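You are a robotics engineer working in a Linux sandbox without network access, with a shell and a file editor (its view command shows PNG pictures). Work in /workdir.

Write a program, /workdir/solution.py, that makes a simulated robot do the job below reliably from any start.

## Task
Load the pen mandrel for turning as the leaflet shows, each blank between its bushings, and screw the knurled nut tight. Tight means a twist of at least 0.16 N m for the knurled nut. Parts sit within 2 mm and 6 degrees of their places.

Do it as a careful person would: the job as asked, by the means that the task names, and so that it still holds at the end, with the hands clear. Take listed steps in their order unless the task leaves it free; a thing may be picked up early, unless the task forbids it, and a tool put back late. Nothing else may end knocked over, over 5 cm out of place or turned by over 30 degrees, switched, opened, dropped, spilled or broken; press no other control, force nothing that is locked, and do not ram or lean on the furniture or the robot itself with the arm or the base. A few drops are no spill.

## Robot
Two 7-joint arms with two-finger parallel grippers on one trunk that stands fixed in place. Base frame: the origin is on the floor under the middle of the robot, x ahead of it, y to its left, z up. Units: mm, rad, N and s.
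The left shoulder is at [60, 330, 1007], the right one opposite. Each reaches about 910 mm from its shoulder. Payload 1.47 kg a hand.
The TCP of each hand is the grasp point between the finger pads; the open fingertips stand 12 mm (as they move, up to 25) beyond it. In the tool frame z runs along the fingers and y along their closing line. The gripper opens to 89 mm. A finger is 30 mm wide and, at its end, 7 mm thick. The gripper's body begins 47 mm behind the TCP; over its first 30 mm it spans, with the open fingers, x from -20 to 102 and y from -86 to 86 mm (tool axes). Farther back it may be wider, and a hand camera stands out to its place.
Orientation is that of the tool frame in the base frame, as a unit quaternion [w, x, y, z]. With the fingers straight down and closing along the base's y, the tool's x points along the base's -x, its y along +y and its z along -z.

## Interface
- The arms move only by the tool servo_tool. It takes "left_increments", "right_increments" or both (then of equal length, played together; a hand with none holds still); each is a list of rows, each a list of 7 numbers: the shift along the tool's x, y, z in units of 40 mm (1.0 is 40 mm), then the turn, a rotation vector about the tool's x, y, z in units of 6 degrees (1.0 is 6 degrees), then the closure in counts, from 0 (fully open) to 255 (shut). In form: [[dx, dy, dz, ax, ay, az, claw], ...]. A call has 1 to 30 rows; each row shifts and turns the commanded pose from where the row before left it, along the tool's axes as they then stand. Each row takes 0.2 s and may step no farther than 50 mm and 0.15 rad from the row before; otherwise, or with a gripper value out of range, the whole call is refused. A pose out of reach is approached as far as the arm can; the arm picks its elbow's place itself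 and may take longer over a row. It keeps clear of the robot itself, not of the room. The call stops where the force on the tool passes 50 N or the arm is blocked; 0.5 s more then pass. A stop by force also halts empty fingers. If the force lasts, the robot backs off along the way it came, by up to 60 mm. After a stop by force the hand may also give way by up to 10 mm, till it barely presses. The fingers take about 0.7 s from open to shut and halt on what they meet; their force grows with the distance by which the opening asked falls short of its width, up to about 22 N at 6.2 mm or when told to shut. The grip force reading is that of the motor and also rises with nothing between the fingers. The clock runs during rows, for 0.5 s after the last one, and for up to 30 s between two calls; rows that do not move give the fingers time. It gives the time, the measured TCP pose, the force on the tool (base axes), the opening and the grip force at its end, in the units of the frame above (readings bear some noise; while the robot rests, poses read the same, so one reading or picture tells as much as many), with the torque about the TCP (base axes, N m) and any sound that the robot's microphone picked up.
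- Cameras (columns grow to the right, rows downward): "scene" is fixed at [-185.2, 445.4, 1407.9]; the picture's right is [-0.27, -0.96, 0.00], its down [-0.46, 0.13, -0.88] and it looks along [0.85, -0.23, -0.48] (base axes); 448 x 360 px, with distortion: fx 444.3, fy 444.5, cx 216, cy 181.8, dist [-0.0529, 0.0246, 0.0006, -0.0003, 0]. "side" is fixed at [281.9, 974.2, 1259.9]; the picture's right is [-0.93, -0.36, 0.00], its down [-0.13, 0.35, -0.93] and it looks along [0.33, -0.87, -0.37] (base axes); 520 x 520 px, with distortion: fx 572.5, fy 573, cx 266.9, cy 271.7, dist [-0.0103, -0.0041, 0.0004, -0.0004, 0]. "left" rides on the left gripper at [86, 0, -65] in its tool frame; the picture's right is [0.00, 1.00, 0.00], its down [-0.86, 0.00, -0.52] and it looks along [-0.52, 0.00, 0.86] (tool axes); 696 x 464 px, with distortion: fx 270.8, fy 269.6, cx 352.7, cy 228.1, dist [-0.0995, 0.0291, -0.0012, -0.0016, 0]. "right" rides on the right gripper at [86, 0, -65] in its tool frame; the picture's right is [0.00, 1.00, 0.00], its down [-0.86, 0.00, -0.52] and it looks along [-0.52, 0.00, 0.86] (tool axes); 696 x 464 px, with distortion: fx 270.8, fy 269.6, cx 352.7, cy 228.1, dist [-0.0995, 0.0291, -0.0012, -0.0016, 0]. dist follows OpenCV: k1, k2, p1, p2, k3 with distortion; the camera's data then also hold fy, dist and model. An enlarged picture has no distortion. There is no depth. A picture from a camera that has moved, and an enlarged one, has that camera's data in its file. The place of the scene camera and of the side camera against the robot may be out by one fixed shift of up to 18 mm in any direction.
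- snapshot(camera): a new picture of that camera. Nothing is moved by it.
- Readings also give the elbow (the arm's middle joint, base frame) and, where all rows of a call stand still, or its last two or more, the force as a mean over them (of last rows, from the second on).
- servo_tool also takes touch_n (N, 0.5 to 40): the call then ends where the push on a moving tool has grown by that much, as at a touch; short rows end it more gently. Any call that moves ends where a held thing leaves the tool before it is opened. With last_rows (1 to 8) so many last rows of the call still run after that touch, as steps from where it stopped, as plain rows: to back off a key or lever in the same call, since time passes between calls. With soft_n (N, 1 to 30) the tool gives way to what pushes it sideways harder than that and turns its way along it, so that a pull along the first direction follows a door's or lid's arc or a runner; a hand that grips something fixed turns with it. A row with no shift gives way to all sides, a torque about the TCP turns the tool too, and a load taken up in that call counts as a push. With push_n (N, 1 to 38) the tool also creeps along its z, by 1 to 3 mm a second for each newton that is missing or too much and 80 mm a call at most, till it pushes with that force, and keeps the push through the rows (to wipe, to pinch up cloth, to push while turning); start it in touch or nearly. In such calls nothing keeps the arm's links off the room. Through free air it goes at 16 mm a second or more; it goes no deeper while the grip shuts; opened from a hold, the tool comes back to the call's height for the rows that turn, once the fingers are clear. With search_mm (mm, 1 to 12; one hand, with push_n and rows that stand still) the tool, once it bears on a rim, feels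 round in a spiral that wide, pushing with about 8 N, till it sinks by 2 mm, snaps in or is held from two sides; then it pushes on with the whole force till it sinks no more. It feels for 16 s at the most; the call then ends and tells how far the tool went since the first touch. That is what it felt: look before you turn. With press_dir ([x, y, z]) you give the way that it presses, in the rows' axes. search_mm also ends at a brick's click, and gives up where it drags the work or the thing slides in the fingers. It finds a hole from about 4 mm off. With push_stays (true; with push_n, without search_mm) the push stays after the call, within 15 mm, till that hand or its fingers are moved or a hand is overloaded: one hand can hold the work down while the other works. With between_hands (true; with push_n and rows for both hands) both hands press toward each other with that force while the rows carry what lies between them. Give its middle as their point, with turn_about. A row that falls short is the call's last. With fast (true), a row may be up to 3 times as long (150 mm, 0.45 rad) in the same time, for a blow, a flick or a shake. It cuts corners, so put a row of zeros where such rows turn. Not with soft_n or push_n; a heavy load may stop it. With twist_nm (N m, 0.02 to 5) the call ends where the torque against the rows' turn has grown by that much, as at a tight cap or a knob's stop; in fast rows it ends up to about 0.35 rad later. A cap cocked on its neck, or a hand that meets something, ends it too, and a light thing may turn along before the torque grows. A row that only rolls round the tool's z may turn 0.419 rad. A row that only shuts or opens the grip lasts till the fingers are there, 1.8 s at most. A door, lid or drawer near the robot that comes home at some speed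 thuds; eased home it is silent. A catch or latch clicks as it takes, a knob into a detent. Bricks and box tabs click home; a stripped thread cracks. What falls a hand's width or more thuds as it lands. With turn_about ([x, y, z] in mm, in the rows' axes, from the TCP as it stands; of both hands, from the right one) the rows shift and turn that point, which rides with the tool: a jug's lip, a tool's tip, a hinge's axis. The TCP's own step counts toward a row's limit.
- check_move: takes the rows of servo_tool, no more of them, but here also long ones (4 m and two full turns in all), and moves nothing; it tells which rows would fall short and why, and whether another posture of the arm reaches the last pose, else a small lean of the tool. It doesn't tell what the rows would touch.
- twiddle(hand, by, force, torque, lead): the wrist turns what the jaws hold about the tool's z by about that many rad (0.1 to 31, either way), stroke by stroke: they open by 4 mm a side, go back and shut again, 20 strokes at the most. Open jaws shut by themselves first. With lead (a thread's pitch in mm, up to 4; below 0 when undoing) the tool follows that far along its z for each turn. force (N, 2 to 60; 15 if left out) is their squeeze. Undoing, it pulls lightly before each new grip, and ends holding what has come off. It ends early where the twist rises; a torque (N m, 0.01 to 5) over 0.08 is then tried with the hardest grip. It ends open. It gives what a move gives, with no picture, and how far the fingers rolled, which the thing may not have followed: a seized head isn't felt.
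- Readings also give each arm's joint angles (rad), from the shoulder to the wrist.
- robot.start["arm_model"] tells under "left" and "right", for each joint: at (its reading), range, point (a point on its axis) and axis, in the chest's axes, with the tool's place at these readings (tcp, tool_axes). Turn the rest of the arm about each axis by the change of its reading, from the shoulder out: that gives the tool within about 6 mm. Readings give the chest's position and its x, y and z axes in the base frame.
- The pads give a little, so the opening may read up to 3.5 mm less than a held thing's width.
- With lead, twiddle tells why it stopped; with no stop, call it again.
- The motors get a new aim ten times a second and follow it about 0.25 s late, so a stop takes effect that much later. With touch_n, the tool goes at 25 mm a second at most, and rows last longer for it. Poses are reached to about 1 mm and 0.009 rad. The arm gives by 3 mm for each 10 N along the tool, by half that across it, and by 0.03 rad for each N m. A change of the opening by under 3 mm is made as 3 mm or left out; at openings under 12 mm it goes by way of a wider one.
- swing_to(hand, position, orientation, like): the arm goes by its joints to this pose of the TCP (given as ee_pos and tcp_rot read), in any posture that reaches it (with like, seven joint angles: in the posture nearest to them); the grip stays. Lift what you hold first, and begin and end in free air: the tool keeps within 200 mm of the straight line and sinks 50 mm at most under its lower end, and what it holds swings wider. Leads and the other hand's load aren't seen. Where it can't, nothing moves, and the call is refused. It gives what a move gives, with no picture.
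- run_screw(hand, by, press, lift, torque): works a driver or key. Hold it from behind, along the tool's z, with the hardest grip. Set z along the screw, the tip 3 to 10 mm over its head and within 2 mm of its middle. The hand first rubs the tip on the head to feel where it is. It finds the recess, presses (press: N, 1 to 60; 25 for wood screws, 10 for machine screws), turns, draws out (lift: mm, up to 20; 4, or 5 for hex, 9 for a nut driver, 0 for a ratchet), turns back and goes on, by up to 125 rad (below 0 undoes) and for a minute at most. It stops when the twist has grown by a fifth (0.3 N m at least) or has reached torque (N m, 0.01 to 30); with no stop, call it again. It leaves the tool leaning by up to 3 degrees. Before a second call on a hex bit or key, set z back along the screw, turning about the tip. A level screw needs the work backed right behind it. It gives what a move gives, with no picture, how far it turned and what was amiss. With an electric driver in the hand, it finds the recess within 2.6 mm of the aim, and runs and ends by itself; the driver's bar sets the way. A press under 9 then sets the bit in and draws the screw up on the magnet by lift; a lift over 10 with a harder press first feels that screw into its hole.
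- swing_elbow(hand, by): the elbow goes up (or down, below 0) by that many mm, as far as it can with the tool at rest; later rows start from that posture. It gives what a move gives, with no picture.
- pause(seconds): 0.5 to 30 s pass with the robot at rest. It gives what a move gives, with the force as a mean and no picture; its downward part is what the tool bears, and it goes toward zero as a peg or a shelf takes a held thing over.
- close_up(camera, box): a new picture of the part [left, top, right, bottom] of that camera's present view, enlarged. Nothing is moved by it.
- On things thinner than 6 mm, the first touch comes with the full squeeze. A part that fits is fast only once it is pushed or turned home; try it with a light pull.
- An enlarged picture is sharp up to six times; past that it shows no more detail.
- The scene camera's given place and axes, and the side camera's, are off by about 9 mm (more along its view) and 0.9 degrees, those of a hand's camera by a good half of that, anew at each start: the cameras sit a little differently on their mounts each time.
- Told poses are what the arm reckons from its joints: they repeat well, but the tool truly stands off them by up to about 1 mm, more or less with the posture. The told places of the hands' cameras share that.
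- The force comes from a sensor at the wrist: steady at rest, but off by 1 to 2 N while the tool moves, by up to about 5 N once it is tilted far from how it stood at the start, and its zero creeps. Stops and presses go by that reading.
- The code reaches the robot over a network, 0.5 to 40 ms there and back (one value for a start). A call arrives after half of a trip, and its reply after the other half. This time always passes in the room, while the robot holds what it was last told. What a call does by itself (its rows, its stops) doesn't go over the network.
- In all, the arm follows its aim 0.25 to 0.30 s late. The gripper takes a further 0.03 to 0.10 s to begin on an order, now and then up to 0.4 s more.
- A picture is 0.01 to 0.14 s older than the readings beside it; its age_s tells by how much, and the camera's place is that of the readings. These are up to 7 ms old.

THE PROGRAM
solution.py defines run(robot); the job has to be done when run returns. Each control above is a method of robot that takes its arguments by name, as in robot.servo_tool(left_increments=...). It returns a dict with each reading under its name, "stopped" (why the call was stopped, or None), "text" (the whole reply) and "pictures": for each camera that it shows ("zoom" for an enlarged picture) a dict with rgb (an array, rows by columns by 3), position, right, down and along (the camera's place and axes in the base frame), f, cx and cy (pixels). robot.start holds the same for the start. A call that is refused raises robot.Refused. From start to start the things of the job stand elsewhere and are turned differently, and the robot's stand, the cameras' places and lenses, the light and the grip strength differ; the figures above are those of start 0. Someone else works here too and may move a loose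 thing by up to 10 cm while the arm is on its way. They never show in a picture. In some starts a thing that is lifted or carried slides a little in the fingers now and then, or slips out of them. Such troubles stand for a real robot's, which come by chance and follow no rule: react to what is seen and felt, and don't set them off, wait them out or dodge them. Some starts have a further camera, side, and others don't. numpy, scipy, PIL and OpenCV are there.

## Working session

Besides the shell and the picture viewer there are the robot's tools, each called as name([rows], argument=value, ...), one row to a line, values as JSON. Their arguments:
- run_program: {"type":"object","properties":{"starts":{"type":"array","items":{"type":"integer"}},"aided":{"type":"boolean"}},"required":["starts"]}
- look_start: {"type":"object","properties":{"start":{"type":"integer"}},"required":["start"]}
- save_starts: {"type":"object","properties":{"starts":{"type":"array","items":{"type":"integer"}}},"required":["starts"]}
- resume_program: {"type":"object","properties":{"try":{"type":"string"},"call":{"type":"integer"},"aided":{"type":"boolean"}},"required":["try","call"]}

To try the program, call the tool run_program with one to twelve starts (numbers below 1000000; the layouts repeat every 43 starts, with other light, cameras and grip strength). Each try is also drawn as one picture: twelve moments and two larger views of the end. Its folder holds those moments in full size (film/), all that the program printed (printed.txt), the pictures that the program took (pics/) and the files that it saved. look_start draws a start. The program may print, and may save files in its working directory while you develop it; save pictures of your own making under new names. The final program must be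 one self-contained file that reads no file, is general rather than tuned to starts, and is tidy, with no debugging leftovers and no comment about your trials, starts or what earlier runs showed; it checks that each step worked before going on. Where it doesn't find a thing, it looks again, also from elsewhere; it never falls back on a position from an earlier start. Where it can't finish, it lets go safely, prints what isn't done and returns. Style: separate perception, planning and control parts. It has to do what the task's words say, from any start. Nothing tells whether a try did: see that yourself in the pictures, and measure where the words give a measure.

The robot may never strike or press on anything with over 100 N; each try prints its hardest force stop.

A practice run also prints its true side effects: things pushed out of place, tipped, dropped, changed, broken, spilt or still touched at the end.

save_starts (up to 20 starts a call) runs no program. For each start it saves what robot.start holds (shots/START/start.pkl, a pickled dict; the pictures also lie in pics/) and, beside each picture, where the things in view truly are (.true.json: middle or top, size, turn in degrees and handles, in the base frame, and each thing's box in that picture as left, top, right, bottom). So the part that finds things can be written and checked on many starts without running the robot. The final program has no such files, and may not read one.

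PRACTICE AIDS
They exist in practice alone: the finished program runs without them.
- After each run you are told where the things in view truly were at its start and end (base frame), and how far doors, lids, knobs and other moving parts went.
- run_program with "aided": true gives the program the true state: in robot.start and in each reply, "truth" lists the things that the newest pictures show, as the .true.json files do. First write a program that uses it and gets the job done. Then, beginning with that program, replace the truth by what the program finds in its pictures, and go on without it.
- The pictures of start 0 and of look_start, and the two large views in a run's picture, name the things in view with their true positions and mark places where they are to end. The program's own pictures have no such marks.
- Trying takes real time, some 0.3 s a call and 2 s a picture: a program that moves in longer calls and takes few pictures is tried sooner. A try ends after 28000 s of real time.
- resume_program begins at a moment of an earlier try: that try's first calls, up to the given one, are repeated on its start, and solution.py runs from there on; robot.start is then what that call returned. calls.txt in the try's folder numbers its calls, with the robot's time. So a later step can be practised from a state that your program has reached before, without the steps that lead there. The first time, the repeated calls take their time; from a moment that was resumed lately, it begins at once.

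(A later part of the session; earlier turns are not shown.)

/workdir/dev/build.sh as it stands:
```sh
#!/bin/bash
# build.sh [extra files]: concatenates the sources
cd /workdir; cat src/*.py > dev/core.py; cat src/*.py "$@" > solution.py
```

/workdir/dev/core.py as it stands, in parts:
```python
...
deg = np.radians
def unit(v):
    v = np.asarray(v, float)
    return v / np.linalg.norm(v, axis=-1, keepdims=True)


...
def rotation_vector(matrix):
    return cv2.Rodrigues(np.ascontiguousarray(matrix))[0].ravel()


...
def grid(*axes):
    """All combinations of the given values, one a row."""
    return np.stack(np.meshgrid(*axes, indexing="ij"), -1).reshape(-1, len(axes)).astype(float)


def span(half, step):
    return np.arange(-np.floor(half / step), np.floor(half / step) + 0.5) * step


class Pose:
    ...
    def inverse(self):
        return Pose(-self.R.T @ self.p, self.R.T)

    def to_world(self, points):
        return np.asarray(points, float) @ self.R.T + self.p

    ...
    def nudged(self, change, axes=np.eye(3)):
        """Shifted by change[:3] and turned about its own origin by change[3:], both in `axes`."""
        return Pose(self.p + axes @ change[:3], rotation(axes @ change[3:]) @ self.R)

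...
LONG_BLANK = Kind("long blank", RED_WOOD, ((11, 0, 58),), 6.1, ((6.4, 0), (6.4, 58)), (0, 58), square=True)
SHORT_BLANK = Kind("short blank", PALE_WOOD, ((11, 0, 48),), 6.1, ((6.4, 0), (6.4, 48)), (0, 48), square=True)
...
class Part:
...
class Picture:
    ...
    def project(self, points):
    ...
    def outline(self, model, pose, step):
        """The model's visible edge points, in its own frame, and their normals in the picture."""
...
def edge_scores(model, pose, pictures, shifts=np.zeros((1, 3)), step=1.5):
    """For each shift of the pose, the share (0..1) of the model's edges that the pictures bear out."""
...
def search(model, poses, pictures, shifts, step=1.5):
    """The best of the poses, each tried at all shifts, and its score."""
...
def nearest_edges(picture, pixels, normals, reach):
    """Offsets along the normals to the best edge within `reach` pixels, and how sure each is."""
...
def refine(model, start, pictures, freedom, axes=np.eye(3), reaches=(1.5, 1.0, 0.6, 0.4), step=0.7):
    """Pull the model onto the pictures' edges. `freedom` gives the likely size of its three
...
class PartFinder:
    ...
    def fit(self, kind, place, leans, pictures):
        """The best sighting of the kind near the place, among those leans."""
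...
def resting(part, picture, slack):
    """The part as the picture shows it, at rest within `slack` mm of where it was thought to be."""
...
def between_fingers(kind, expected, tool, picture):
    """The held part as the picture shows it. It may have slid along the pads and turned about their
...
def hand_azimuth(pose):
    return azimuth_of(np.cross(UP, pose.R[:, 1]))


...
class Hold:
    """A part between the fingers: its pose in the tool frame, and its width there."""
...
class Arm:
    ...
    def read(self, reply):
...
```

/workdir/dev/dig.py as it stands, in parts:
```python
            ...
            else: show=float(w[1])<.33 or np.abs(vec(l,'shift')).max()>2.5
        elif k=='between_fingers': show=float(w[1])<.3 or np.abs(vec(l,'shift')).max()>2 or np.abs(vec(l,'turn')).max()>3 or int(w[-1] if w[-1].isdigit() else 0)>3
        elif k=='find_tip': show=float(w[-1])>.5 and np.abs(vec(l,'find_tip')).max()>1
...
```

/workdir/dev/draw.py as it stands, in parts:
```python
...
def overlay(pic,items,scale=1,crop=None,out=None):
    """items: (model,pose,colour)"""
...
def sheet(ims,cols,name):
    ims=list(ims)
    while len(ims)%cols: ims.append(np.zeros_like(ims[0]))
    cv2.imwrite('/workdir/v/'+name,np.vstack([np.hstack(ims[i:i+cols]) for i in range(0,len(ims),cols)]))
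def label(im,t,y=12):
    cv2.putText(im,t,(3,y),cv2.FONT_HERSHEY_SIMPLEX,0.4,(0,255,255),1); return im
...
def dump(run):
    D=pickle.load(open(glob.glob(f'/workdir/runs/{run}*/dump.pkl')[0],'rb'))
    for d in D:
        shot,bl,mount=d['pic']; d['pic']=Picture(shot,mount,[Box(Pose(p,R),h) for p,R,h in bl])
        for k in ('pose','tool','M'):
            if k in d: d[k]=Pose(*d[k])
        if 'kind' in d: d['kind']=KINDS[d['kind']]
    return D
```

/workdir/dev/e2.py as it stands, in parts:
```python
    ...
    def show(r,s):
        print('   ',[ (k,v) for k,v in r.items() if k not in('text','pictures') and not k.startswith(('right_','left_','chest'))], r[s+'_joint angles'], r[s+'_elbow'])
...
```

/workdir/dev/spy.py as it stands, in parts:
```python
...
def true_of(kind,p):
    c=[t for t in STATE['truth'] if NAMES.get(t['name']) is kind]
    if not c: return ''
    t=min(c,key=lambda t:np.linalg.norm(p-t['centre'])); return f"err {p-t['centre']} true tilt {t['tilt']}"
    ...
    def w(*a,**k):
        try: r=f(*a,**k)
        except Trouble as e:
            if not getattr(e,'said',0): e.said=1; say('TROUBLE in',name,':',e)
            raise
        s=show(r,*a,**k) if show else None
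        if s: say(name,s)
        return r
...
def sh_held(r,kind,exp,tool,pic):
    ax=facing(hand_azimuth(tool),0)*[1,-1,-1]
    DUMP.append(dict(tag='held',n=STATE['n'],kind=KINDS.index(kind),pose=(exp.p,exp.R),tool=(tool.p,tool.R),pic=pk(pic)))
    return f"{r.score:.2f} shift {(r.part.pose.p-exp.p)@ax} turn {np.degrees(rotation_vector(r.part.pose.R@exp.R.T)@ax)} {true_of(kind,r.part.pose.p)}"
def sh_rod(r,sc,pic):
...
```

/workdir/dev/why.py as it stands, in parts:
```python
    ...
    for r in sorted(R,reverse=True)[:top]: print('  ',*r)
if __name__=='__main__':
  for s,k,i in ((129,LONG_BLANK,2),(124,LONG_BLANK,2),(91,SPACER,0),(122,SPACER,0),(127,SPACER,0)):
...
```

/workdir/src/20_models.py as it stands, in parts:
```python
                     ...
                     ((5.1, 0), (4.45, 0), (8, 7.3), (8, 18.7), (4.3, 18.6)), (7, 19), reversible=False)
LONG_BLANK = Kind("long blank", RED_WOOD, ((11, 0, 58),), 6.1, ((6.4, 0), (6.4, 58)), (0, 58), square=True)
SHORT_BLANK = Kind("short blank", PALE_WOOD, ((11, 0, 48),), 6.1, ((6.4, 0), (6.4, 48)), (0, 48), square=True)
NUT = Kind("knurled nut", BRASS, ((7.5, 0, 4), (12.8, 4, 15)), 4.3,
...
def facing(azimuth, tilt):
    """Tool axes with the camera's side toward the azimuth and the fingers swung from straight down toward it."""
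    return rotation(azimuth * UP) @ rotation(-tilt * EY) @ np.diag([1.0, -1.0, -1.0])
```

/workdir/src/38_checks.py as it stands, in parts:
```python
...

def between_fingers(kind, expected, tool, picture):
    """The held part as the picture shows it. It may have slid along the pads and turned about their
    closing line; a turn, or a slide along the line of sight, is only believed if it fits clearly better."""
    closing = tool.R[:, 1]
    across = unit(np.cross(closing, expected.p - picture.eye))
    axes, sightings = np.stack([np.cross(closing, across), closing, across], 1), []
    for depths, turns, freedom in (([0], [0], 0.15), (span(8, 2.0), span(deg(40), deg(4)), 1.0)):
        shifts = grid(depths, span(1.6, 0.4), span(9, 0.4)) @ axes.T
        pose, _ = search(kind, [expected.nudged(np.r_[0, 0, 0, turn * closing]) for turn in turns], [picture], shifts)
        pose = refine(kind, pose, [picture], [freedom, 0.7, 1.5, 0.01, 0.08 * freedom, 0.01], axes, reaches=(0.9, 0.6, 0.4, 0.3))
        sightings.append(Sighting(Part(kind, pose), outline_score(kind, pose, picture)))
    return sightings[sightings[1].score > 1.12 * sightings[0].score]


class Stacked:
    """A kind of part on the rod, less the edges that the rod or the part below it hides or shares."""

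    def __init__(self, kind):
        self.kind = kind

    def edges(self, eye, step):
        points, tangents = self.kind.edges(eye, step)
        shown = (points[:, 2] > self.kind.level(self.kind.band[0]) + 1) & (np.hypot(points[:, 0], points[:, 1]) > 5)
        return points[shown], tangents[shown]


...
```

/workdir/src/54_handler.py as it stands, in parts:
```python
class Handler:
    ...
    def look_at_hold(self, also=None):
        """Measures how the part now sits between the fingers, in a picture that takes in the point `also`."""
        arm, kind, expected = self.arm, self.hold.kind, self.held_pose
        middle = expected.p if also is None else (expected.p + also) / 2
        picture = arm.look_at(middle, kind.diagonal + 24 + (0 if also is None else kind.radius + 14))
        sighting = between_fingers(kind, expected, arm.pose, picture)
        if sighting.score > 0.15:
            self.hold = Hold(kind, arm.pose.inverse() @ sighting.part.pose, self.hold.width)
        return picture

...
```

```bash
cd /workdir; python3 dev/dig.py 032_start213 | head -32; python3 dev/dig.py 032_start1 032_start20 032_start210
```

```text
== 032_start213
[ 17    29s] calibrate [ 687.63 -199.74  747.89] yaw 90.0 mount [-4.26 -4.43  9.75] [-0.18 -0.23  0.18] views 6 anchors 0
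[ 33    36s]  survey steel bushing [558.  -8. 754.] 0deg 0.37 n=8
[ 33    36s] transfer spacer: tilt 0 az -40 c 7.4 way 2 w 15+5 -> bench lean 0 tilt -0 az -11 c 0.1 way 1 drop 0
[ 48    72s] between_fingers 0.27 shift [-0.1  -0.47  0.06] turn [-0.01 -0.54  0.  ] err [-0.07 -0.11  0.37] true tilt 0
[ 65    99s] servo_tool stopped: stopped in row 10 (right hand): the held thing left the tool; the commanded pose is now the measured one
[ 66   100s] TROUBLE in take : the spacer slipped out of the fingers
[ 89   113s]  survey steel bushing [558.  -8. 754.] 0deg 0.37 n=7
[120   178s] identify steel bushing 0.48 [557.68  -7.69 754.54] lean 0 err [-0.32  0.31  0.54] true tilt 0
[133   201s] swing_to stopped: stopped (right hand): the held thing left the tool; the commanded pose is now the measured one
[135   206s] TROUBLE in thread : the steel bushing slipped out of the fingers
[158   219s]  survey steel bushing [593. -41. 754.] 0deg 0.37 n=6
[165   250s] identify steel bushing 0.50 [593.62 -40.79 754.38] lean 0 err [-0.38  0.21  0.38] true tilt 0
[165   250s] transfer steel bushing: tilt -0 az 16 c 0.8 way 1 w 14+16 -> bench lean 0 tilt 0 az -10 c 0.1 way 1 drop 0
[180   276s] between_fingers 0.28 shift [-0.74  0.14  0.96] turn [ 0.1   0.09 -0.  ] err [-0.87  0.86 -0.48] true tilt 0
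[205   314s] touch_down True over goal 162.0
[206   322s] feel_down over goal 83.3 lateral [-0.26  0.12] F [-1.24 -0.14  0.76]
[224   351s] servo_tool stopped: stopped in row 5 (right hand): the held thing left the tool; the commanded pose is now the measured one
[225   354s] TROUBLE in take : the long blank slipped out of the fingers
[243   366s]  survey long blank [ 711. -309.  741.] 90deg 0.47 n=5
[250   387s] identify long blank 0.61 [ 711.1  -309.42  740.  ] lean 90 err [ 0.1  -0.42 -1.  ] true tilt 90
[292   453s] between_fingers 0.43 shift [ 0.55  0.09 -5.15] turn [ 0.05  0.77 -0.  ] err [-0.57  0.6  -2.64] true tilt 0
[319   495s] servo_tool stopped: stopped in row 9 (right hand): the held thing left the tool; the commanded pose is now the measured one
[320   496s] TROUBLE in take : the short blank slipped out of the fingers
[343   511s]  survey short blank [ 596. -420.  742.] 90deg 0.60 n=3
[348   531s] identify short blank 0.61 [ 596.47 -420.99  739.82] lean 90 err [-0.53 -0.99 -1.18] true tilt 90
[406   622s] TROUBLE in fetch : the spacer cannot be found
[429   633s]  survey  n=1
[429   633s] TROUBLE in fetch : the spacer cannot be found
[447   654s]  survey  n=1
[447   654s] TROUBLE in fetch : the spacer cannot be found
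[470   676s]  survey  n=1
== 032_start176
[ 33    36s]  survey  n=8
[205   319s] between_fingers 0.41 shift [-0.43  0.53  0.03] turn [ 0.15 -0.08 -0.  ] err [ 0.51 -1.48  1.27] true tilt 180
[211   327s] touch_down True over goal 20.6
[256   543s] END loaded 8 cpu 23
   rod 1.6:0.71 0.4:0.71 2.8:0.69 1.0:0.71 1.0:0.69 0.4:0.75 0.1:0.66 8.2:0.62 1.9:0.64 | flips 0.49/0.25 0.64/0.50 0.57/0.36 | twiddle 33.5
== 032_start183
[ 17    28s] calibrate [663.47 309.37 746.73] yaw 135.1 mount [ 6.31 -1.2   5.8 ] [-0.16  0.67  0.28] views 5 anchors 0
[ 33    34s]  survey long blank [718. 212. 740.] 90deg 0.56 n=8
[ 40    58s] identify spacer 0.64 [590.02 333.61 735.25] lean 0 err [ 0.02 -0.39 -1.75] true tilt 0
[ 40    58s] transfer spacer: tilt -0 az 149 c 2.8 way 1 w 15+16 -> bench lean 0 tilt -0 az 7 c 0.1 way 1 drop 0
[ 55    82s] between_fingers 0.27 shift [ 0.25 -0.64 -0.35] turn [-0.04  0.22  0.  ] err [ 0.26 -0.49 -1.19] true tilt 0
[122   200s] identify long blank 0.68 [718.64 212.03 739.55] lean 90 err [-0.36  0.03 -1.45] true tilt 90
[136   227s] between_fingers 0.54 shift [-1.05 -0.42 -0.7 ] turn [-0.11 -0.5  -0.12] err [ 0.53 -0.99 -2.28] true tilt 180
[298   616s] END loaded 8 cpu 35
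   rod 0.1:0.75 -0.5:0.70 1.3:0.75 0.4:0.69 0.1:0.67 -1.1:0.76 -0.5:0.72 7.3:0.57 0.4:0.56 | flips 0.55/0.23 0.52/0.39 0.54/0.34 | twiddle 33.6
== 032_start186
[ 33    37s]  survey  n=8
[ 33    37s] transfer spacer: tilt 56 az -81 c 6.2 way 1 w 15+5 -> rod tilt 56 az 2 c 0.1 way 1 drop 0
[112   181s] touch_down True over goal 7.2
[268   592s] END loaded 8 cpu 32
   rod 0.4:0.70 1.0:0.69 1.6:0.74 0.7:0.78 -0.2:0.80 0.1:0.71 0.1:0.85 8.2:0.62 1.3:0.62 | flips 0.51/0.22 0.65/0.53 0.54/0.34 | twiddle 33.5
== 032_start192
[ 33    36s]  survey  n=8
[ 55    75s] touch_down True over goal 177.1
[ 56    84s] feel_down over goal 97.3 lateral [-0.35 -0.57] F [-0.43 -0.39  1.07]
[201   303s] TROUBLE in take : the fingers did not close on the spacer
[224   315s]  survey  n=2
[244   352s] touch_down True over goal 15.5
[290   565s] END loaded 8 cpu 33
   rod 0.1:0.76 0.1:0.74 -1.4:0.70 0.4:0.72 -0.5:0.66 0.1:0.80 -0.2:0.19 -0.2:0.67 8.2:0.56 1.0:0.57 | flips 0.50/0.27 0.55/0.39 0.57/0.35 | twiddle 33.9
== 032_start194
[ 33    36s]  survey  n=8
[ 33    36s] transfer spacer: tilt 12 az 0 c 0.0 way 1 w 15+16 -> bench lean 0 tilt 12 az -7 c 0.1 way 1 drop 0
[ 47    69s] between_fingers 0.26 shift [-0.32  0.03  0.2 ] turn [ 0.1   0.08 -0.  ] err [-1.12 -0.46 -0.12] true tilt 0
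[ 68   101s] touch_down True over goal 176.8
[ 69   111s] feel_down over goal 97.0 lateral [-0.03  0.28] F [-0.36  0.26  0.71]
[117   192s] TROUBLE in thread : the long blank has slid too far in the fingers
[147   218s]  survey  n=6
[193   299s] touch_down True over goal 99.8
[194   312s] feel_down over goal 19.9 lateral [-0.12 -0.09] F [-0.2   0.1  -0.43]
[273   428s] touch_down True over goal 21.0
[319   638s] END loaded 8 cpu 39
   rod 1.6:0.73 0.4:0.73 13.6:0.17 -0.2:0.65 1.3:0.73 0.4:0.73 0.4:0.79 0.7:0.74 8.2:0.60 1.6:0.60 | flips 0.59/0.24 0.64/0.53 0.58/0.38 | twiddle 33.5
== 032_start208
[ 33    37s]  survey  n=8
[111   172s] between_fingers 0.33 shift [ 4.82 -0.19 -1.62] turn [ -0.06 -11.94  -0.15] err [ 2.9  -4.11 -3.11] true tilt 2
[113   173s] between_fingers 0.30 shift [ 0.5   1.03 -0.04] turn [-0.07 -0.01  0.  ] err [ 3.56 -3.15 -4.11] true tilt 10
[116   178s] touch_down True over goal 150.8
[117   195s] feel_down over goal 150.4 lateral [2.35 3.7 ] F [ 0.92 -0.56  6.5 ]
[120   197s] between_fingers 0.30 shift [-0.37 -1.02 -0.02] turn [ 0.07 -0.02  0.03] err [ 3.33 -3.31 -4.05] true tilt 10
[125   204s] touch_down True over goal 150.9
[126   221s] feel_down over goal 150.6 lateral [2.44 3.21] F [ 1.03 -0.66  6.65]
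[129   223s] between_fingers 0.32 shift [-0.    0.53 -0.02] turn [-0.03 -0.02  0.15] err [ 2.86 -3.45 -4.5 ] true tilt 10
[135   231s] touch_down True over goal 150.9
[136   248s] feel_down over goal 150.6 lateral [-0.42 -3.75] F [ 1.15 -0.71  6.54]
[138   251s] TROUBLE in thread : the long blank does not go onto the rod
[141   254s] between_fingers 0.32 shift [-0.04 -0.71  0.01] turn [ 0.15  0.01 -0.05] err [ 1.85 -4.55 -3.78] true tilt 10
[168   277s]  survey  n=6
[337   690s] END loaded 8 cpu 44
   rod 0.4:0.77 1.0:0.72 13.6:0.17 2.5:0.73 1.0:0.68 0.7:0.74 0.1:0.74 0.4:0.76 7.9:0.55 1.6:0.56 | flips 0.50/0.20 0.66/0.56 0.56/0.39 | twiddle 33.5
== 032_start210
[ 33    35s]  survey long blank [ 751. -279.  741.] 90deg 0.54 n=8
[ 65   101s] identify steel bushing 0.49 [656.34 -18.89 753.78] lean 0 err [ 0.34 -0.89 -0.22] true tilt 0
[ 85   138s] touch_down True over goal 162.5
[ 86   147s] feel_down over goal 82.7 lateral [-0.3   0.19] F [-0.01 -0.34  0.7 ]
[ 99   169s] identify long blank 0.68 [ 751.14 -279.5   738.8 ] lean 90 err [ 0.14 -1.5  -2.2 ] true tilt 90
[ 99   169s] transfer long blank: tilt 0 az -19 c 4.7 way 2 w 58+16 -> bench lean 90 tilt 0 az -7 c 0.1 way 1 drop 0
[113   198s] between_fingers 0.56 shift [-1.45 -1.2  -1.16] turn [-0.02 -0.1   0.33] err [-2.08  0.26 -2.61] true tilt 90
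[121   212s] resting 0.66 shift [ 1.6  -2.94 -0.28] turn 0.2 lean 90 err [-0.6  -0.68 -0.88] true tilt 90
[242   396s] touch_down True over goal 20.2
[288   608s] END loaded 8 cpu 40
   rod 0.7:0.72 0.7:0.71 1.3:0.61 0.4:0.71 0.1:0.64 -0.5:0.79 -0.2:0.73 7.6:0.64 1.0:0.63 | flips 0.55/0.20 0.64/0.54 0.58/0.36 | twiddle 33.6
```

```bash
cd /workdir && grep -B6 -A1 'TROUBLE' runs/032_start194/log.txt | cut -c1-200 | head -9; grep -B3 'TROUBLE' runs/032_start192/log.txt | cut -c1-200;  grep -B4 -m1 '^\[111' runs/032_start208/log.txt | cut -c1-200; cat > /tmp/n3.py <<'E'
import sys; sys.path.insert(0,'/workdir/dev')
from draw import *
ims=[]
for run,ns in (('032_start208',(111,113)),('032_start194',(114,115,116)),('032_start192',(192,193,194,195))):
    D=dump(run); seen=set()
    for d in D:
        if d['n'] in ns and d['n'] not in seen and 'kind' in d:
            seen.add(d['n'])
            s=between_fingers(d['kind'],d['pose'],d['tool'],d['pic']) if d['tag']=='held' else resting(Part(d['kind'],d['pose']),d['pic'],6)
            ims.append(label(overlay(d['pic'],[(d['kind'],s.part.pose,(0,255,255)),(d['kind'],d['pose'],(0,255,0))]),f"{run} {d['n']} {s.score:.2f}"))
sheet(ims,2,'n1.png')
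E
python3 /tmp/n3.py
```

```text
[ 96   158s] touch_down False over goal 154.8
[101   167s] on_rod steel bushing [0.4  0.73] err [-0.15 -0.28 -0.92] true tilt 0
[101   167s] transfer long blank: tilt 45 az 84 c 0.9 way 1 w 22+16 -> rod tilt 45 az 83 c 0.9 way 1 drop 0
[105   174s] resting 0.46 shift [ 0.11 -0.95 -0.21] turn 0.1 lean 0 err [-0.27 -0.7  -0.22] true tilt 0
[116   190s] between_fingers 0.35 shift [-0.43 -1.05 -0.03] turn [ 0.11 -0.08  0.05] err [ 0.97 -0.88 -0.57] true tilt 0
[116   190s] find_tip [ 0.37 -0.73  0.  ] 0.91
[117   192s] TROUBLE in thread : the long blank has slid too far in the fingers
[120   197s] between_fingers 0.36 shift [ 0.13  1.07 -0.08] turn [ 0.08 -0.26  0.13] err [-0.2  -0.55  0.32] true tilt 0
[188   284s] on_rod black bushing [0.1 0.8] err [-0.78  0.28  0.19] true tilt 0
[188   284s] transfer spacer: tilt 45 az -1 c 0.0 way 1 w 15+16 -> rod tilt 45 az 8 c 0.1 way 1 drop 0
[192   290s] resting 0.66 shift [0.26 0.27 0.11] turn 0.0 lean 0 err [-0.45  0.37  0.63] true tilt 0
[201   303s] TROUBLE in take : the fingers did not close on the spacer
[ 94   145s] on_rod steel bushing [1.   0.72] err [-0.12  0.   -1.01] true tilt 0
[ 94   145s] transfer long blank: tilt 56 az 58 c 1.4 way 1 w 22+16 -> rod tilt 56 az -44 c 0.5 way 1 drop 0
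[ 98   150s] resting 0.50 shift [ 0.09 -0.13 -0.25] turn 1.6 lean 0 err [-0.49  1.1  -1.99] true tilt 0
[109   170s] travel True refusals 1 wanted [-0.19  0.06  0.    2.    1.18  0.84 -1.71] got [-0.21  0.05  0.03  2.    1.19  0.84 -1.72]
[111   172s] between_fingers 0.33 shift [ 4.82 -0.19 -1.62] turn [ -0.06 -11.94  -0.15] err [ 2.9  -4.11 -3.11] true tilt 2
```

View /workdir/v/n1.png

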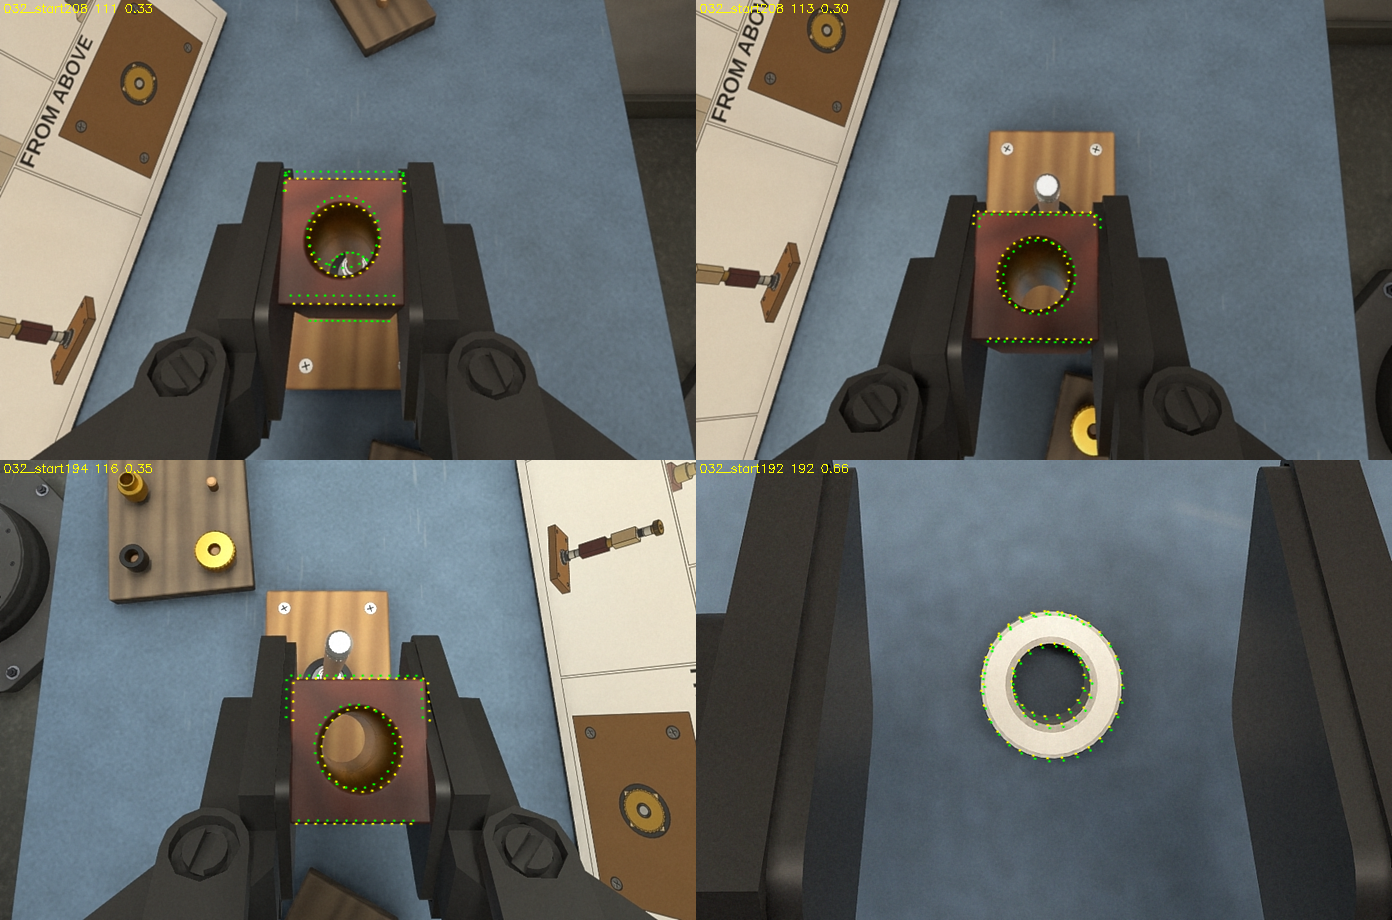

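```bash
cd /workdir && cat > dev/t_held.py <<'E'
import sys,re; sys.path.insert(0,'/workdir/dev')
from draw import *
import os
def held(kinds=None):
    for f in sorted(glob.glob('/workdir/runs/0*/dump.pkl')):
        run=f.split('/')[3]
        if run<'028': continue
        lf=f.replace('dump.pkl','log.txt'); lf=lf if os.path.exists(lf) else f.replace('dump.pkl','printed.txt')
        L={int(l[1:l.index(' ',3)]):l for l in open(lf) if 'between_fingers' in l and 'TROUBLE' not in l}
        for d in dump(run):
            if d['tag']=='held' and (kinds is None or d['kind'] in kinds):
                d['run']=run; d['log']=L.get(d['n'],''); m=re.search(r'true tilt (\d+)',d['log']); d['tt']=int(m.group(1)) if m else -1
                yield d
if __name__=='__main__':
  for k in (LONG_BLANK,SHORT_BLANK): object.__setattr__(k,'rims',k.rims+((6.05,0.3),(6.05,k.length-0.3)))
  for d in held((LONG_BLANK,SHORT_BLANK)):
    kind,exp,tool,pic=d['kind'],d['pose'],d['tool'],d['pic']
    if abs(exp.R[2,2])<.8: continue
    closing=tool.R[:,1]; across=unit(np.cross(closing,exp.p-pic.eye)); axes=np.stack([np.cross(closing,across),closing,across],1)
    shifts=grid(span(8,2.0),span(1.6,.4),span(12,.4))@axes.T; out=[]
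    for turn in span(deg(16),deg(1.0)):
        pose=exp.nudged(np.r_[0,0,0,turn*closing]); n=len(pic.outline(kind,pose,1.0)[0])
        sc=(edge_scores(kind,pose,[pic],shifts,1.0)-0.3)*n; out.append((sc.max(),np.degrees(turn),shifts[sc.argmax()]@axes))
    b=max(out,key=lambda o:o[0]); rest=max([o for o in out if abs(o[1]-b[1])>3.5],key=lambda o:o[0])
    print(d['run'][4:],d['n'],kind.name[:1],'true',d['tt'],'best %.0f at %.0f'%b[:2],b[2].round(1),'next %.0f at %.0f'%rest[:2],'zero %.0f'%out[16][0],flush=True)
E
export OMP_NUM_THREADS=1; time python3 dev/t_held.py
```

```text
start25 108 l true 0 best 100 at 0 [-0.  -0.8  0.4] next 92 at -6 zero 100
start25 162 s true 6 best 81 at -9 [ 6.   0.  -7.6] next 80 at -2 zero 78
start25 164 s true 4 best 81 at -5 [ 0.  0. -2.] next 72 at 0 zero 72
start36 102 l true 0 best 90 at 0 [0. 0. 0.] next 89 at -14 zero 90
start36 156 s true 0 best 81 at 1 [ 0.  -0.4 -0. ] next 66 at -4 zero 73
start172 111 l true 0 best 91 at 0 [-0.   0.  -1.6] next 78 at 4 zero 91
start172 166 s true 0 best 80 at 0 [-0.  -0.8  0. ] next 71 at 11 zero 80
start173 102 l true 0 best 103 at 0 [0.  0.4 0.4] next 99 at -5 zero 103
start173 156 s true 0 best 87 at 0 [ 0.  -0.  -0.4] next 81 at -8 zero 87
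start177 332 l true 179 best 113 at 0 [-2.  -0.4 -4. ] next 80 at -4 zero 113
start177 384 s true 0 best 81 at 0 [-0.   0.4  0. ] next 68 at -4 zero 81
start180 111 l true 0 best 101 at 1 [ 0.   0.4 -0. ] next 94 at -4 zero 101
start180 165 s true 0 best 91 at 0 [0.  0.4 0. ] next 77 at -6 zero 91
start176 102 l true 0 best 103 at 0 [0. 0. 0.] next 90 at 6 zero 103
start176 153 s true 0 best 85 at 1 [2.  0.4 0. ] next 77 at -7 zero 85
start183 136 l true 180 best 117 at 1 [-0.   0.4 -1.2] next 88 at -3 zero 109
start183 192 s true 0 best 84 at 0 [ 0.  -0.  -0.4] next 77 at 4 zero 84
start186 104 l true 1 best 101 at 0 [-2.   0.  -0.8] next 96 at 4 zero 101
start186 164 s true 0 best 79 at 0 [0. 0. 0.] next 70 at -4 zero 79
start192 104 l true 0 best 77 at 0 [-0.  -0.8  0.4] next 77 at -12 zero 77
start192 155 s true 0 best 85 at 0 [ 0.  -0.4  0.4] next 72 at -8 zero 85
start194 116 l true 0 best 75 at 0 [ 0.   0.8 -0.4] next 75 at -9 zero 75
start194 120 l true 0 best 78 at -9 [-0.  -1.2 -4.4] next 73 at 0 zero 73
start194 161 l true 0 best 96 at 0 [ 0.  -0.  -0.8] next 91 at -7 zero 96
start194 217 s true 0 best 80 at 0 [ 2. -0. -0.] next 76 at -5 zero 80
start208 111 l true 2 best 79 at -13 [ 8. -0. -8.] next 76 at 2 zero 55
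start208 113 l true 10 best 87 at -10 [ 2.  -0.4 -4.4] next 70 at -6 zero 51
start208 120 l true 10 best 88 at -10 [ 2.   0.8 -5.2] next 70 at -16 zero 52
start208 129 l true 10 best 87 at -10 [ 2.  -0.  -4.8] next 72 at -6 zero 51
start208 141 l true 10 best 86 at -10 [ 2.   0.4 -4.8] next 79 at -6 zero 56
start208 184 l true 0 best 81 at -8 [ 2.  0. -4.] next 76 at -3 zero 75
start208 237 s true 0 best 77 at 0 [-2.  -0.8 -0. ] next 71 at -8 zero 77
start210 132 l true 0 best 120 at 0 [-0.  -0.4  0.4] next 88 at 4 zero 120
start210 189 s true 0 best 94 at -6 [ 4.   0.4 -2.4] next 92 at 0 zero 92
start213 267 l true 0 best 107 at 0 [0.  0.8 0. ] next 72 at -9 zero 107
start213 365 s true 0 best 98 at 0 [ 0.   0.4 -0.4] next 82 at 6 zero 98
real	1m14.650s
user	0m56.366s
sys	0m10.136s
```

```bash
cd /workdir && cat > /tmp/h2.py <<'E'
import sys; sys.path.insert(0,'/workdir/dev')
from t_held import *
for k in (LONG_BLANK,SHORT_BLANK): object.__setattr__(k,'rims',k.rims+((6.05,0.3),(6.05,k.length-0.3)))
def support(kind,pose,picture):
    scale=picture.scale(pose.p)
    local,normals=picture.outline(kind,pose,1/scale)
    if len(local)<20: return 0
    pixels,play=picture.project(pose.to_world(local)),0.7+0.2*scale
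    offsets,sure=nearest_edges(picture,pixels,normals,3*play)
    hit=sure*np.exp(-.5*(offsets/play)**2)
    crest=pixels+offsets[:,None]*normals
    crowd=np.array(KDTree(crest).query_ball_point(crest,1.6,return_length=True))
    own=np.array(KDTree(pixels).query_ball_point(pixels,1.6,return_length=True))
    return float((hit/crowd).sum()-0.3*(1/own).sum())*3.2/scale
for d in held((LONG_BLANK,SHORT_BLANK)):
    kind,exp,tool,pic=d['kind'],d['pose'],d['tool'],d['pic']
    if abs(exp.R[2,2])<.8: continue
    closing=tool.R[:,1]; across=unit(np.cross(closing,exp.p-pic.eye)); axes=np.stack([np.cross(closing,across),closing,across],1)
    shifts=grid(span(8,2.0),span(1.6,.4),span(12,.4))@axes.T; out=[]
    for turn in span(deg(16),deg(2.0)):
        pose,_=search(kind,[exp.nudged(np.r_[0,0,0,turn*closing])],[pic],shifts)
        pose=refine(kind,pose,[pic],[1,.7,1.5,.01,.01,.01],axes,reaches=(.9,.6,.4,.3))
        out.append((support(kind,pose,pic),np.degrees(rotation_vector(pose.R@exp.R.T)@closing),(pose.p-exp.p)@axes))
    b=max(out,key=lambda o:o[0]); rest=max([o for o in out if abs(o[1]-b[1])>3.5],key=lambda o:o[0])
    print(d['run'][4:],d['n'],kind.name[:1],'true',d['tt'],'best %.0f at %.0f'%b[:2],b[2].round(1),'next %.0f at %.0f'%rest[:2],'zero %.0f'%out[8][0],flush=True)
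E
export OMP_NUM_THREADS=1; time python3 /tmp/h2.py
```

```text
start25 108 l true 0 best 68 at -0 [-1.6 -0.6  0.3] next 62 at -6 zero 68
start25 162 s true 6 best 51 at 6 [-3.7  0.1 -1.5] next 46 at -10 zero 34
start25 164 s true 4 best 57 at -5 [ 1.   0.  -2.1] next 43 at -0 zero 43
start36 102 l true 0 best 56 at -0 [-1.  -0.2  0.2] next 46 at -14 zero 56
start36 156 s true 0 best 51 at -0 [-0.2 -0.3 -0.2] next 40 at -12 zero 51
start172 111 l true 0 best 61 at -0 [ 0.2  0.2 -1.4] next 34 at -4 zero 61
start172 166 s true 0 best 57 at 0 [ 0.2 -0.7 -0.1] next 43 at -4 zero 57
start173 102 l true 0 best 63 at -0 [-0.9  0.3  0.4] next 57 at -5 zero 63
start173 156 s true 0 best 49 at 0 [ 0.5 -0.  -0.3] next 37 at -4 zero 49
start177 332 l true 179 best 83 at -1 [-2.6 -0.6 -4.1] next 36 at 3 zero 82
start177 384 s true 0 best 51 at -0 [-0.5  0.2 -0.1] next 39 at -4 zero 51
start180 111 l true 0 best 72 at 0 [-0.3  0.6 -0.1] next 47 at -4 zero 72
start180 165 s true 0 best 53 at 0 [ 0.5  0.5 -0.1] next 40 at -6 zero 53
start176 102 l true 0 best 61 at 0 [0.  0.  0.2] next 42 at -10 zero 61
start176 153 s true 0 best 51 at 0 [0.4 0.2 0. ] next 38 at -4 zero 51
start183 136 l true 180 best 82 at 1 [ 0.1  0.4 -1.3] next 27 at -6 zero 80
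start183 192 s true 0 best 49 at 0 [-0.1 -0.  -0.3] next 36 at -4 zero 49
start186 104 l true 1 best 68 at 0 [-1.   0.  -0.6] next 49 at 4 zero 68
start186 164 s true 0 best 47 at 0 [ 1.8  0.3 -0.1] next 38 at -6 zero 47
start192 104 l true 0 best 38 at 1 [-1.5 -0.5  0.9] next 36 at 12 zero 37
start192 155 s true 0 best 57 at -0 [-0.2 -0.5  0.4] next 48 at -4 zero 57
start194 116 l true 0 best 40 at 0 [-0.3  0.6 -0.4] next 30 at -16 zero 40
start194 120 l true 0 best 40 at -0 [-0.6 -1.1 -0. ] next 35 at -16 zero 40
start194 161 l true 0 best 54 at 0 [-0.3  0.5 -0.6] next 50 at 7 zero 54
start194 217 s true 0 best 57 at 0 [ 0.5 -0.   0.1] next 42 at -4 zero 57
start208 111 l true 2 best 45 at 2 [-0.7  0.3 -0.4] next 41 at -13 zero 20
start208 113 l true 10 best 40 at -10 [ 1.4 -0.3 -4.4] next 27 at 14 zero 13
start208 120 l true 10 best 43 at -10 [ 1.5  0.9 -5.3] next 28 at -4 zero 21
start208 129 l true 10 best 40 at -10 [ 1.7 -0.1 -4.9] next 27 at 16 zero 12
start208 141 l true 10 best 47 at -10 [ 1.9  0.4 -4.9] next 35 at -6 zero 25
start208 184 l true 0 best 46 at -8 [ 0.5 -0.2 -4.1] next 43 at 0 zero 43
start208 237 s true 0 best 42 at -0 [-0.9 -0.6  0. ] next 35 at -8 zero 42
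start210 132 l true 0 best 79 at 0 [-0.  -0.3  0.2] next 37 at -12 zero 79
start210 189 s true 0 best 54 at 0 [0.4 0.4 0.1] next 50 at -7 zero 54
start213 267 l true 0 best 75 at -0 [ 0.4  0.6 -0.2] next 39 at -6 zero 75
start213 365 s true 0 best 58 at 0 [ 0.5  0.2 -0.5] next 33 at 6 zero 58
real	0m41.932s
user	0m33.558s
sys	0m4.418s
```

```bash
cd /workdir && python3 - <<'E'
def sub(f,a,b):
    s=open(f).read(); assert s.count(a)==1,(f,a,s.count(a)); open(f,'w').write(s.replace(a,b))
s=open('src/38_checks.py').read()
a=s.index('def between_fingers'); b=s.index('class Stacked')
s=s[:a]+'''def support(kind, pose, picture):
    """The length (mm) of the picture's edges that the part accounts for, each counted once, less
    a share of the length of the edges that it should show."""
    scale = picture.scale(pose.p)
    local, normals = picture.outline(kind, pose, 1 / scale)
    if len(local) < 20:
        return 0.0
    pixels, play = picture.project(pose.to_world(local)), 0.7 + 0.2 * scale
    offsets, sureness = nearest_edges(picture, pixels, normals, 3 * play)
    crowds = [KDTree(points).query_ball_point(points, 1.6, return_length=True) for points in (pixels + offsets[:, None] * normals, pixels)]
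    return float((sureness * np.exp(-0.5 * (offsets / play) ** 2) / crowds[0] - 0.3 / crowds[1]).sum() * 3.2 / scale)


def between_fingers(kind, expected, tool, picture):
    """The held part's pose as the picture shows it. It may have slid along the pads and turned about their
    closing line; a turn, or a slide along the line of sight, is only believed if it fits clearly better."""
    closing = tool.R[:, 1]
    across = unit(np.cross(closing, expected.p - picture.eye))
    axes = np.stack([np.cross(closing, across), closing, across], 1)

    def fitted(turn, depths, freedom):
        shifts = grid(depths, span(1.6, 0.4), span(12, 0.4)) @ axes.T
        pose, _ = search(kind, [expected.nudged(np.r_[0, 0, 0, turn * closing])], [picture], shifts)
        pose = refine(kind, pose, [picture], [freedom, 0.7, 1.5, 0.01, 0.015, 0.01], axes, reaches=(0.9, 0.6, 0.4, 0.3))
        return support(kind, pose, picture), pose

    still, pose = fitted(0.0, [0], 0.15)
    slid, other = max((fitted(turn, span(8, 2.0), 1.0) for turn in span(deg(36), deg(2 if kind.square else 3))), key=lambda fit: fit[0])
    return expected if max(still, slid) < 8 else other if slid > 1.12 * still + 1 else pose


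'''+s[b:]
open('src/38_checks.py','w').write(s)
sub('src/20_models.py','6.1, ((6.4, 0), (6.4, 58)), (0, 58)','6.1, ((6.4, 0), (6.05, 0.3), (6.05, 57.7), (6.4, 58)), (0, 58)')
sub('src/20_models.py','6.1, ((6.4, 0), (6.4, 48)), (0, 48)','6.1, ((6.4, 0), (6.05, 0.3), (6.05, 47.7), (6.4, 48)), (0, 48)')
sub('src/54_handler.py','''        sighting = between_fingers(kind, expected, arm.pose, picture)
        if sighting.score > 0.15:
            self.hold = Hold(kind, arm.pose.inverse() @ sighting.part.pose, self.hold.width)
''','''        self.hold = Hold(kind, arm.pose.inverse() @ between_fingers(kind, expected, arm.pose, picture), self.hold.width)
''')
sub('dev/spy.py','''    return f"{r.score:.2f} shift {(r.part.pose.p-exp.p)@ax} turn {np.degrees(rotation_vector(r.part.pose.R@exp.R.T)@ax)} {true_of(kind,r.part.pose.p)}"''','''    return f"{support(kind,r,pic)/100:.2f} shift {(r.p-exp.p)@ax} turn {np.degrees(rotation_vector(r.R@exp.R.T)@ax)} {true_of(kind,r.p)}"''')
sub('dev/dig.py',"show=float(w[1])<.3 or","show=float(w[1])<.12 or")
sub('dev/dig.py',"int(w[-1] if w[-1].isdigit() else 0)>3","3<int(w[-1] if w[-1].isdigit() else 0)%90<87")
E
dev/build.sh dev/spy.py; cat > /tmp/h3.py <<'E'
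import sys,time,collections; sys.path.insert(0,'/workdir/dev')
from t_held import *
S=collections.defaultdict(list)
for i,d in enumerate(held()):
    if i%2!=int(sys.argv[1]): continue
    kind,exp,tool,pic=d['kind'],d['pose'],d['tool'],d['pic']
    r=between_fingers(kind,exp,tool,pic); s=support(kind,r,pic); S[kind.name].append(round(s))
    ax=facing(hand_azimuth(tool),0)*[1,-1,-1]; sh=(r.p-exp.p)@ax; tu=np.degrees(rotation_vector(r.R@exp.R.T)@ax)
    if np.abs(sh).max()>1.6 or np.abs(tu).max()>1.5 or s<15 or 2<d['tt']%90<88: print(d['run'][4:],d['n'],kind.name,f'{s:.0f}',sh.round(1),tu.round(0),'| was',d['log'][30:].strip())
for k,v in S.items(): print(k,sorted(v)[:4],len(v))
E
export OMP_NUM_THREADS=1; python3 /tmp/h3.py 0 > /tmp/m1.txt & python3 /tmp/h3.py 1 > /tmp/m2.txt; wait; cat /tmp/m1.txt /tmp/m2.txt | cut -c1-190
```

```text
start25 162 short blank 51 [-0.6 -0.2 -4. ] [ 0. -6.  0.] | was .33 shift [ 1.53 -0.23 -4.51] turn [  0.01 -11.1    0.33] err [ 2.72 -0.72 -1.6 ] true tilt 6
start172 78 steel bushing 47 [-1.3 -0.2 -0.9] [-0. -2.  0.] | was .43 shift [-1.59 -0.25  0.13] turn [-0.17  0.14 -0.  ] err [-1.24  0.59 -2.89] true tilt 2
start177 162 spacer 33 [-1.5  0.  -1. ] [ 0. -3. -0.] | was .32 shift [-1.54  0.02 -1.07] turn [ 0.06 -3.24 -0.01] err [-1.14  0.64 -2.83] true tilt 180
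start177 332 long blank 83 [-1.9  0.6 -4.5] [0. 1. 0.] | was .43 shift [-1.92  0.62 -4.46] turn [0.48 0.62 0.02] err [ 0.45  1.46 -3.13] true tilt 179
start177 437 spacer 28 [ 0.2  2.  -0. ] [ 0.  0. -0.] | was .42 shift [ 0.2   2.04 -0.  ] turn [ 0.11  0.09 -0.  ] err [-0.97  0.41 -2.9 ] true tilt 0
start180 56 spacer 12 [ 0.1 -0.3  0.1] [ 0. -0.  0.] | was .15 shift [ 0.12 -0.31  0.1 ] turn [ 0.05 -0.21  0.  ] err [ 0.02 -0.31 -0.1 ] true tilt 0
start180 255 spacer 12 [-0.4  1.6  0.2] [-0.  0. -0.] | was .19 shift [-0.39  1.63  0.24] turn [-0.02  0.   -0.01] err [0.01 1.44 0.2 ] true tilt 90
start208 111 long blank 45 [-0.3 -0.3 -0.7] [-0. -2. -0.] | was .33 shift [ 4.82 -0.19 -1.62] turn [ -0.06 -11.94  -0.15] err [ 2.9  -4.11 -3.11] true tilt 2
start208 120 long blank 43 [-5.3 -0.9  1.6] [ 0. 10. -0.] | was .30 shift [-0.37 -1.02 -0.02] turn [ 0.07 -0.02  0.03] err [ 3.33 -3.31 -4.05] true tilt 10
start208 141 long blank 46 [-4.9 -0.5  1.9] [ 0. 10. -0.] | was .32 shift [-0.04 -0.71  0.01] turn [ 0.15  0.01 -0.05] err [ 1.85 -4.55 -3.78] true tilt 10
start213 48 spacer 28 [-0.1 -0.5  0.1] [ 0. -2.  0.] | was .27 shift [-0.1  -0.47  0.06] turn [-0.01 -0.54  0.  ] err [-0.07 -0.11  0.37] true tilt 0
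spacer [12, 12, 25, 28] 18
long blank [38, 43, 45, 46] 10
short blank [42, 44, 50, 51] 6
black bushing [40, 43, 44, 45] 9
knurled nut [58, 58, 58, 61] 9
steel bushing [40, 45, 47, 47] 12
brass bushing [54, 58, 59, 59] 10
start25 164 short blank 57 [-2.2 -0.   0.8] [ 0.  5. -0.] | was .36 shift [-0.32 -0.1  -0.06] turn [ 0.02  0.16 -0.04] err [ 2.02  0.07 -1.66] true tilt 4
start172 192 black bushing 47 [-0.3  0.3 -2.6] [ 0. -2.  0.] | was .55 shift [-0.03  0.25 -0.04] turn [-0.15 -0.6   0.  ] err [-0.52  0.16 -2.61] true tilt 0
start177 313 long blank 52 [-0.   1.7 -0.7] [ 0. -0. -0.] | was .49 shift [ 0.    1.7  -0.72] turn [ 0.06 -0.43 -0.01] err [-0.35  1.88 -2.6 ] true tilt 90
start177 439 spacer 33 [-0.5 -1.8  0. ] [-0.  1. -0.] | was .48 shift [-0.5  -1.85  0.04] turn [-0.22  0.4  -0.  ] err [ 0.33 -0.05 -2.86] true tilt 0
start180 54 spacer 15 [10.1 -0.8 -1.6] [  0. -18.  -0.] | was .17 shift [-1.3  -0.19 -1.24] turn [ 0.02 -0.56 -0.  ] err [-0.3  -0.38 -0.57] true tilt 0
start180 251 spacer 10 [-0.2 -1.6  0.2] [ 0. -0.  0.] | was .14 shift [-0.21 -1.65  0.23] turn [ 0.02 -0.    0.01] err [-0.46 -1.12  0.2 ] true tilt 90
start183 55 spacer 28 [ 0.1 -0.7 -0.4] [-0. -3.  0.] | was .27 shift [ 0.25 -0.64 -0.35] turn [-0.04  0.22  0.  ] err [ 0.26 -0.49 -1.19] true tilt 0
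start208 113 long blank 40 [-4.4  0.3  1.5] [ 0. 10. -0.] | was .30 shift [ 0.5   1.03 -0.04] turn [-0.07 -0.01  0.  ] err [ 3.56 -3.15 -4.11] true tilt 10
start208 129 long blank 40 [-4.9  0.1  1.8] [-0. 10.  0.] | was .32 shift [-0.    0.53 -0.02] turn [-0.03 -0.02  0.15] err [ 2.86 -3.45 -4.5 ] true tilt 10
start213 292 brass bushing 60 [ 0.6  0.1 -5.1] [ 0.  1. -0.] | was .43 shift [ 0.55  0.09 -5.15] turn [ 0.05  0.77 -0.  ] err [-0.57  0.6  -2.64] true tilt 0
steel bushing [52, 53, 55, 55] 8
brass bushing [55, 58, 59, 60] 8
short blank [47, 48, 49, 50] 9
spacer [10, 15, 24, 26] 24
knurled nut [56, 59, 60, 60] 5
long blank [39, 39, 40, 40] 13
black bushing [38, 44, 46, 47] 6
```

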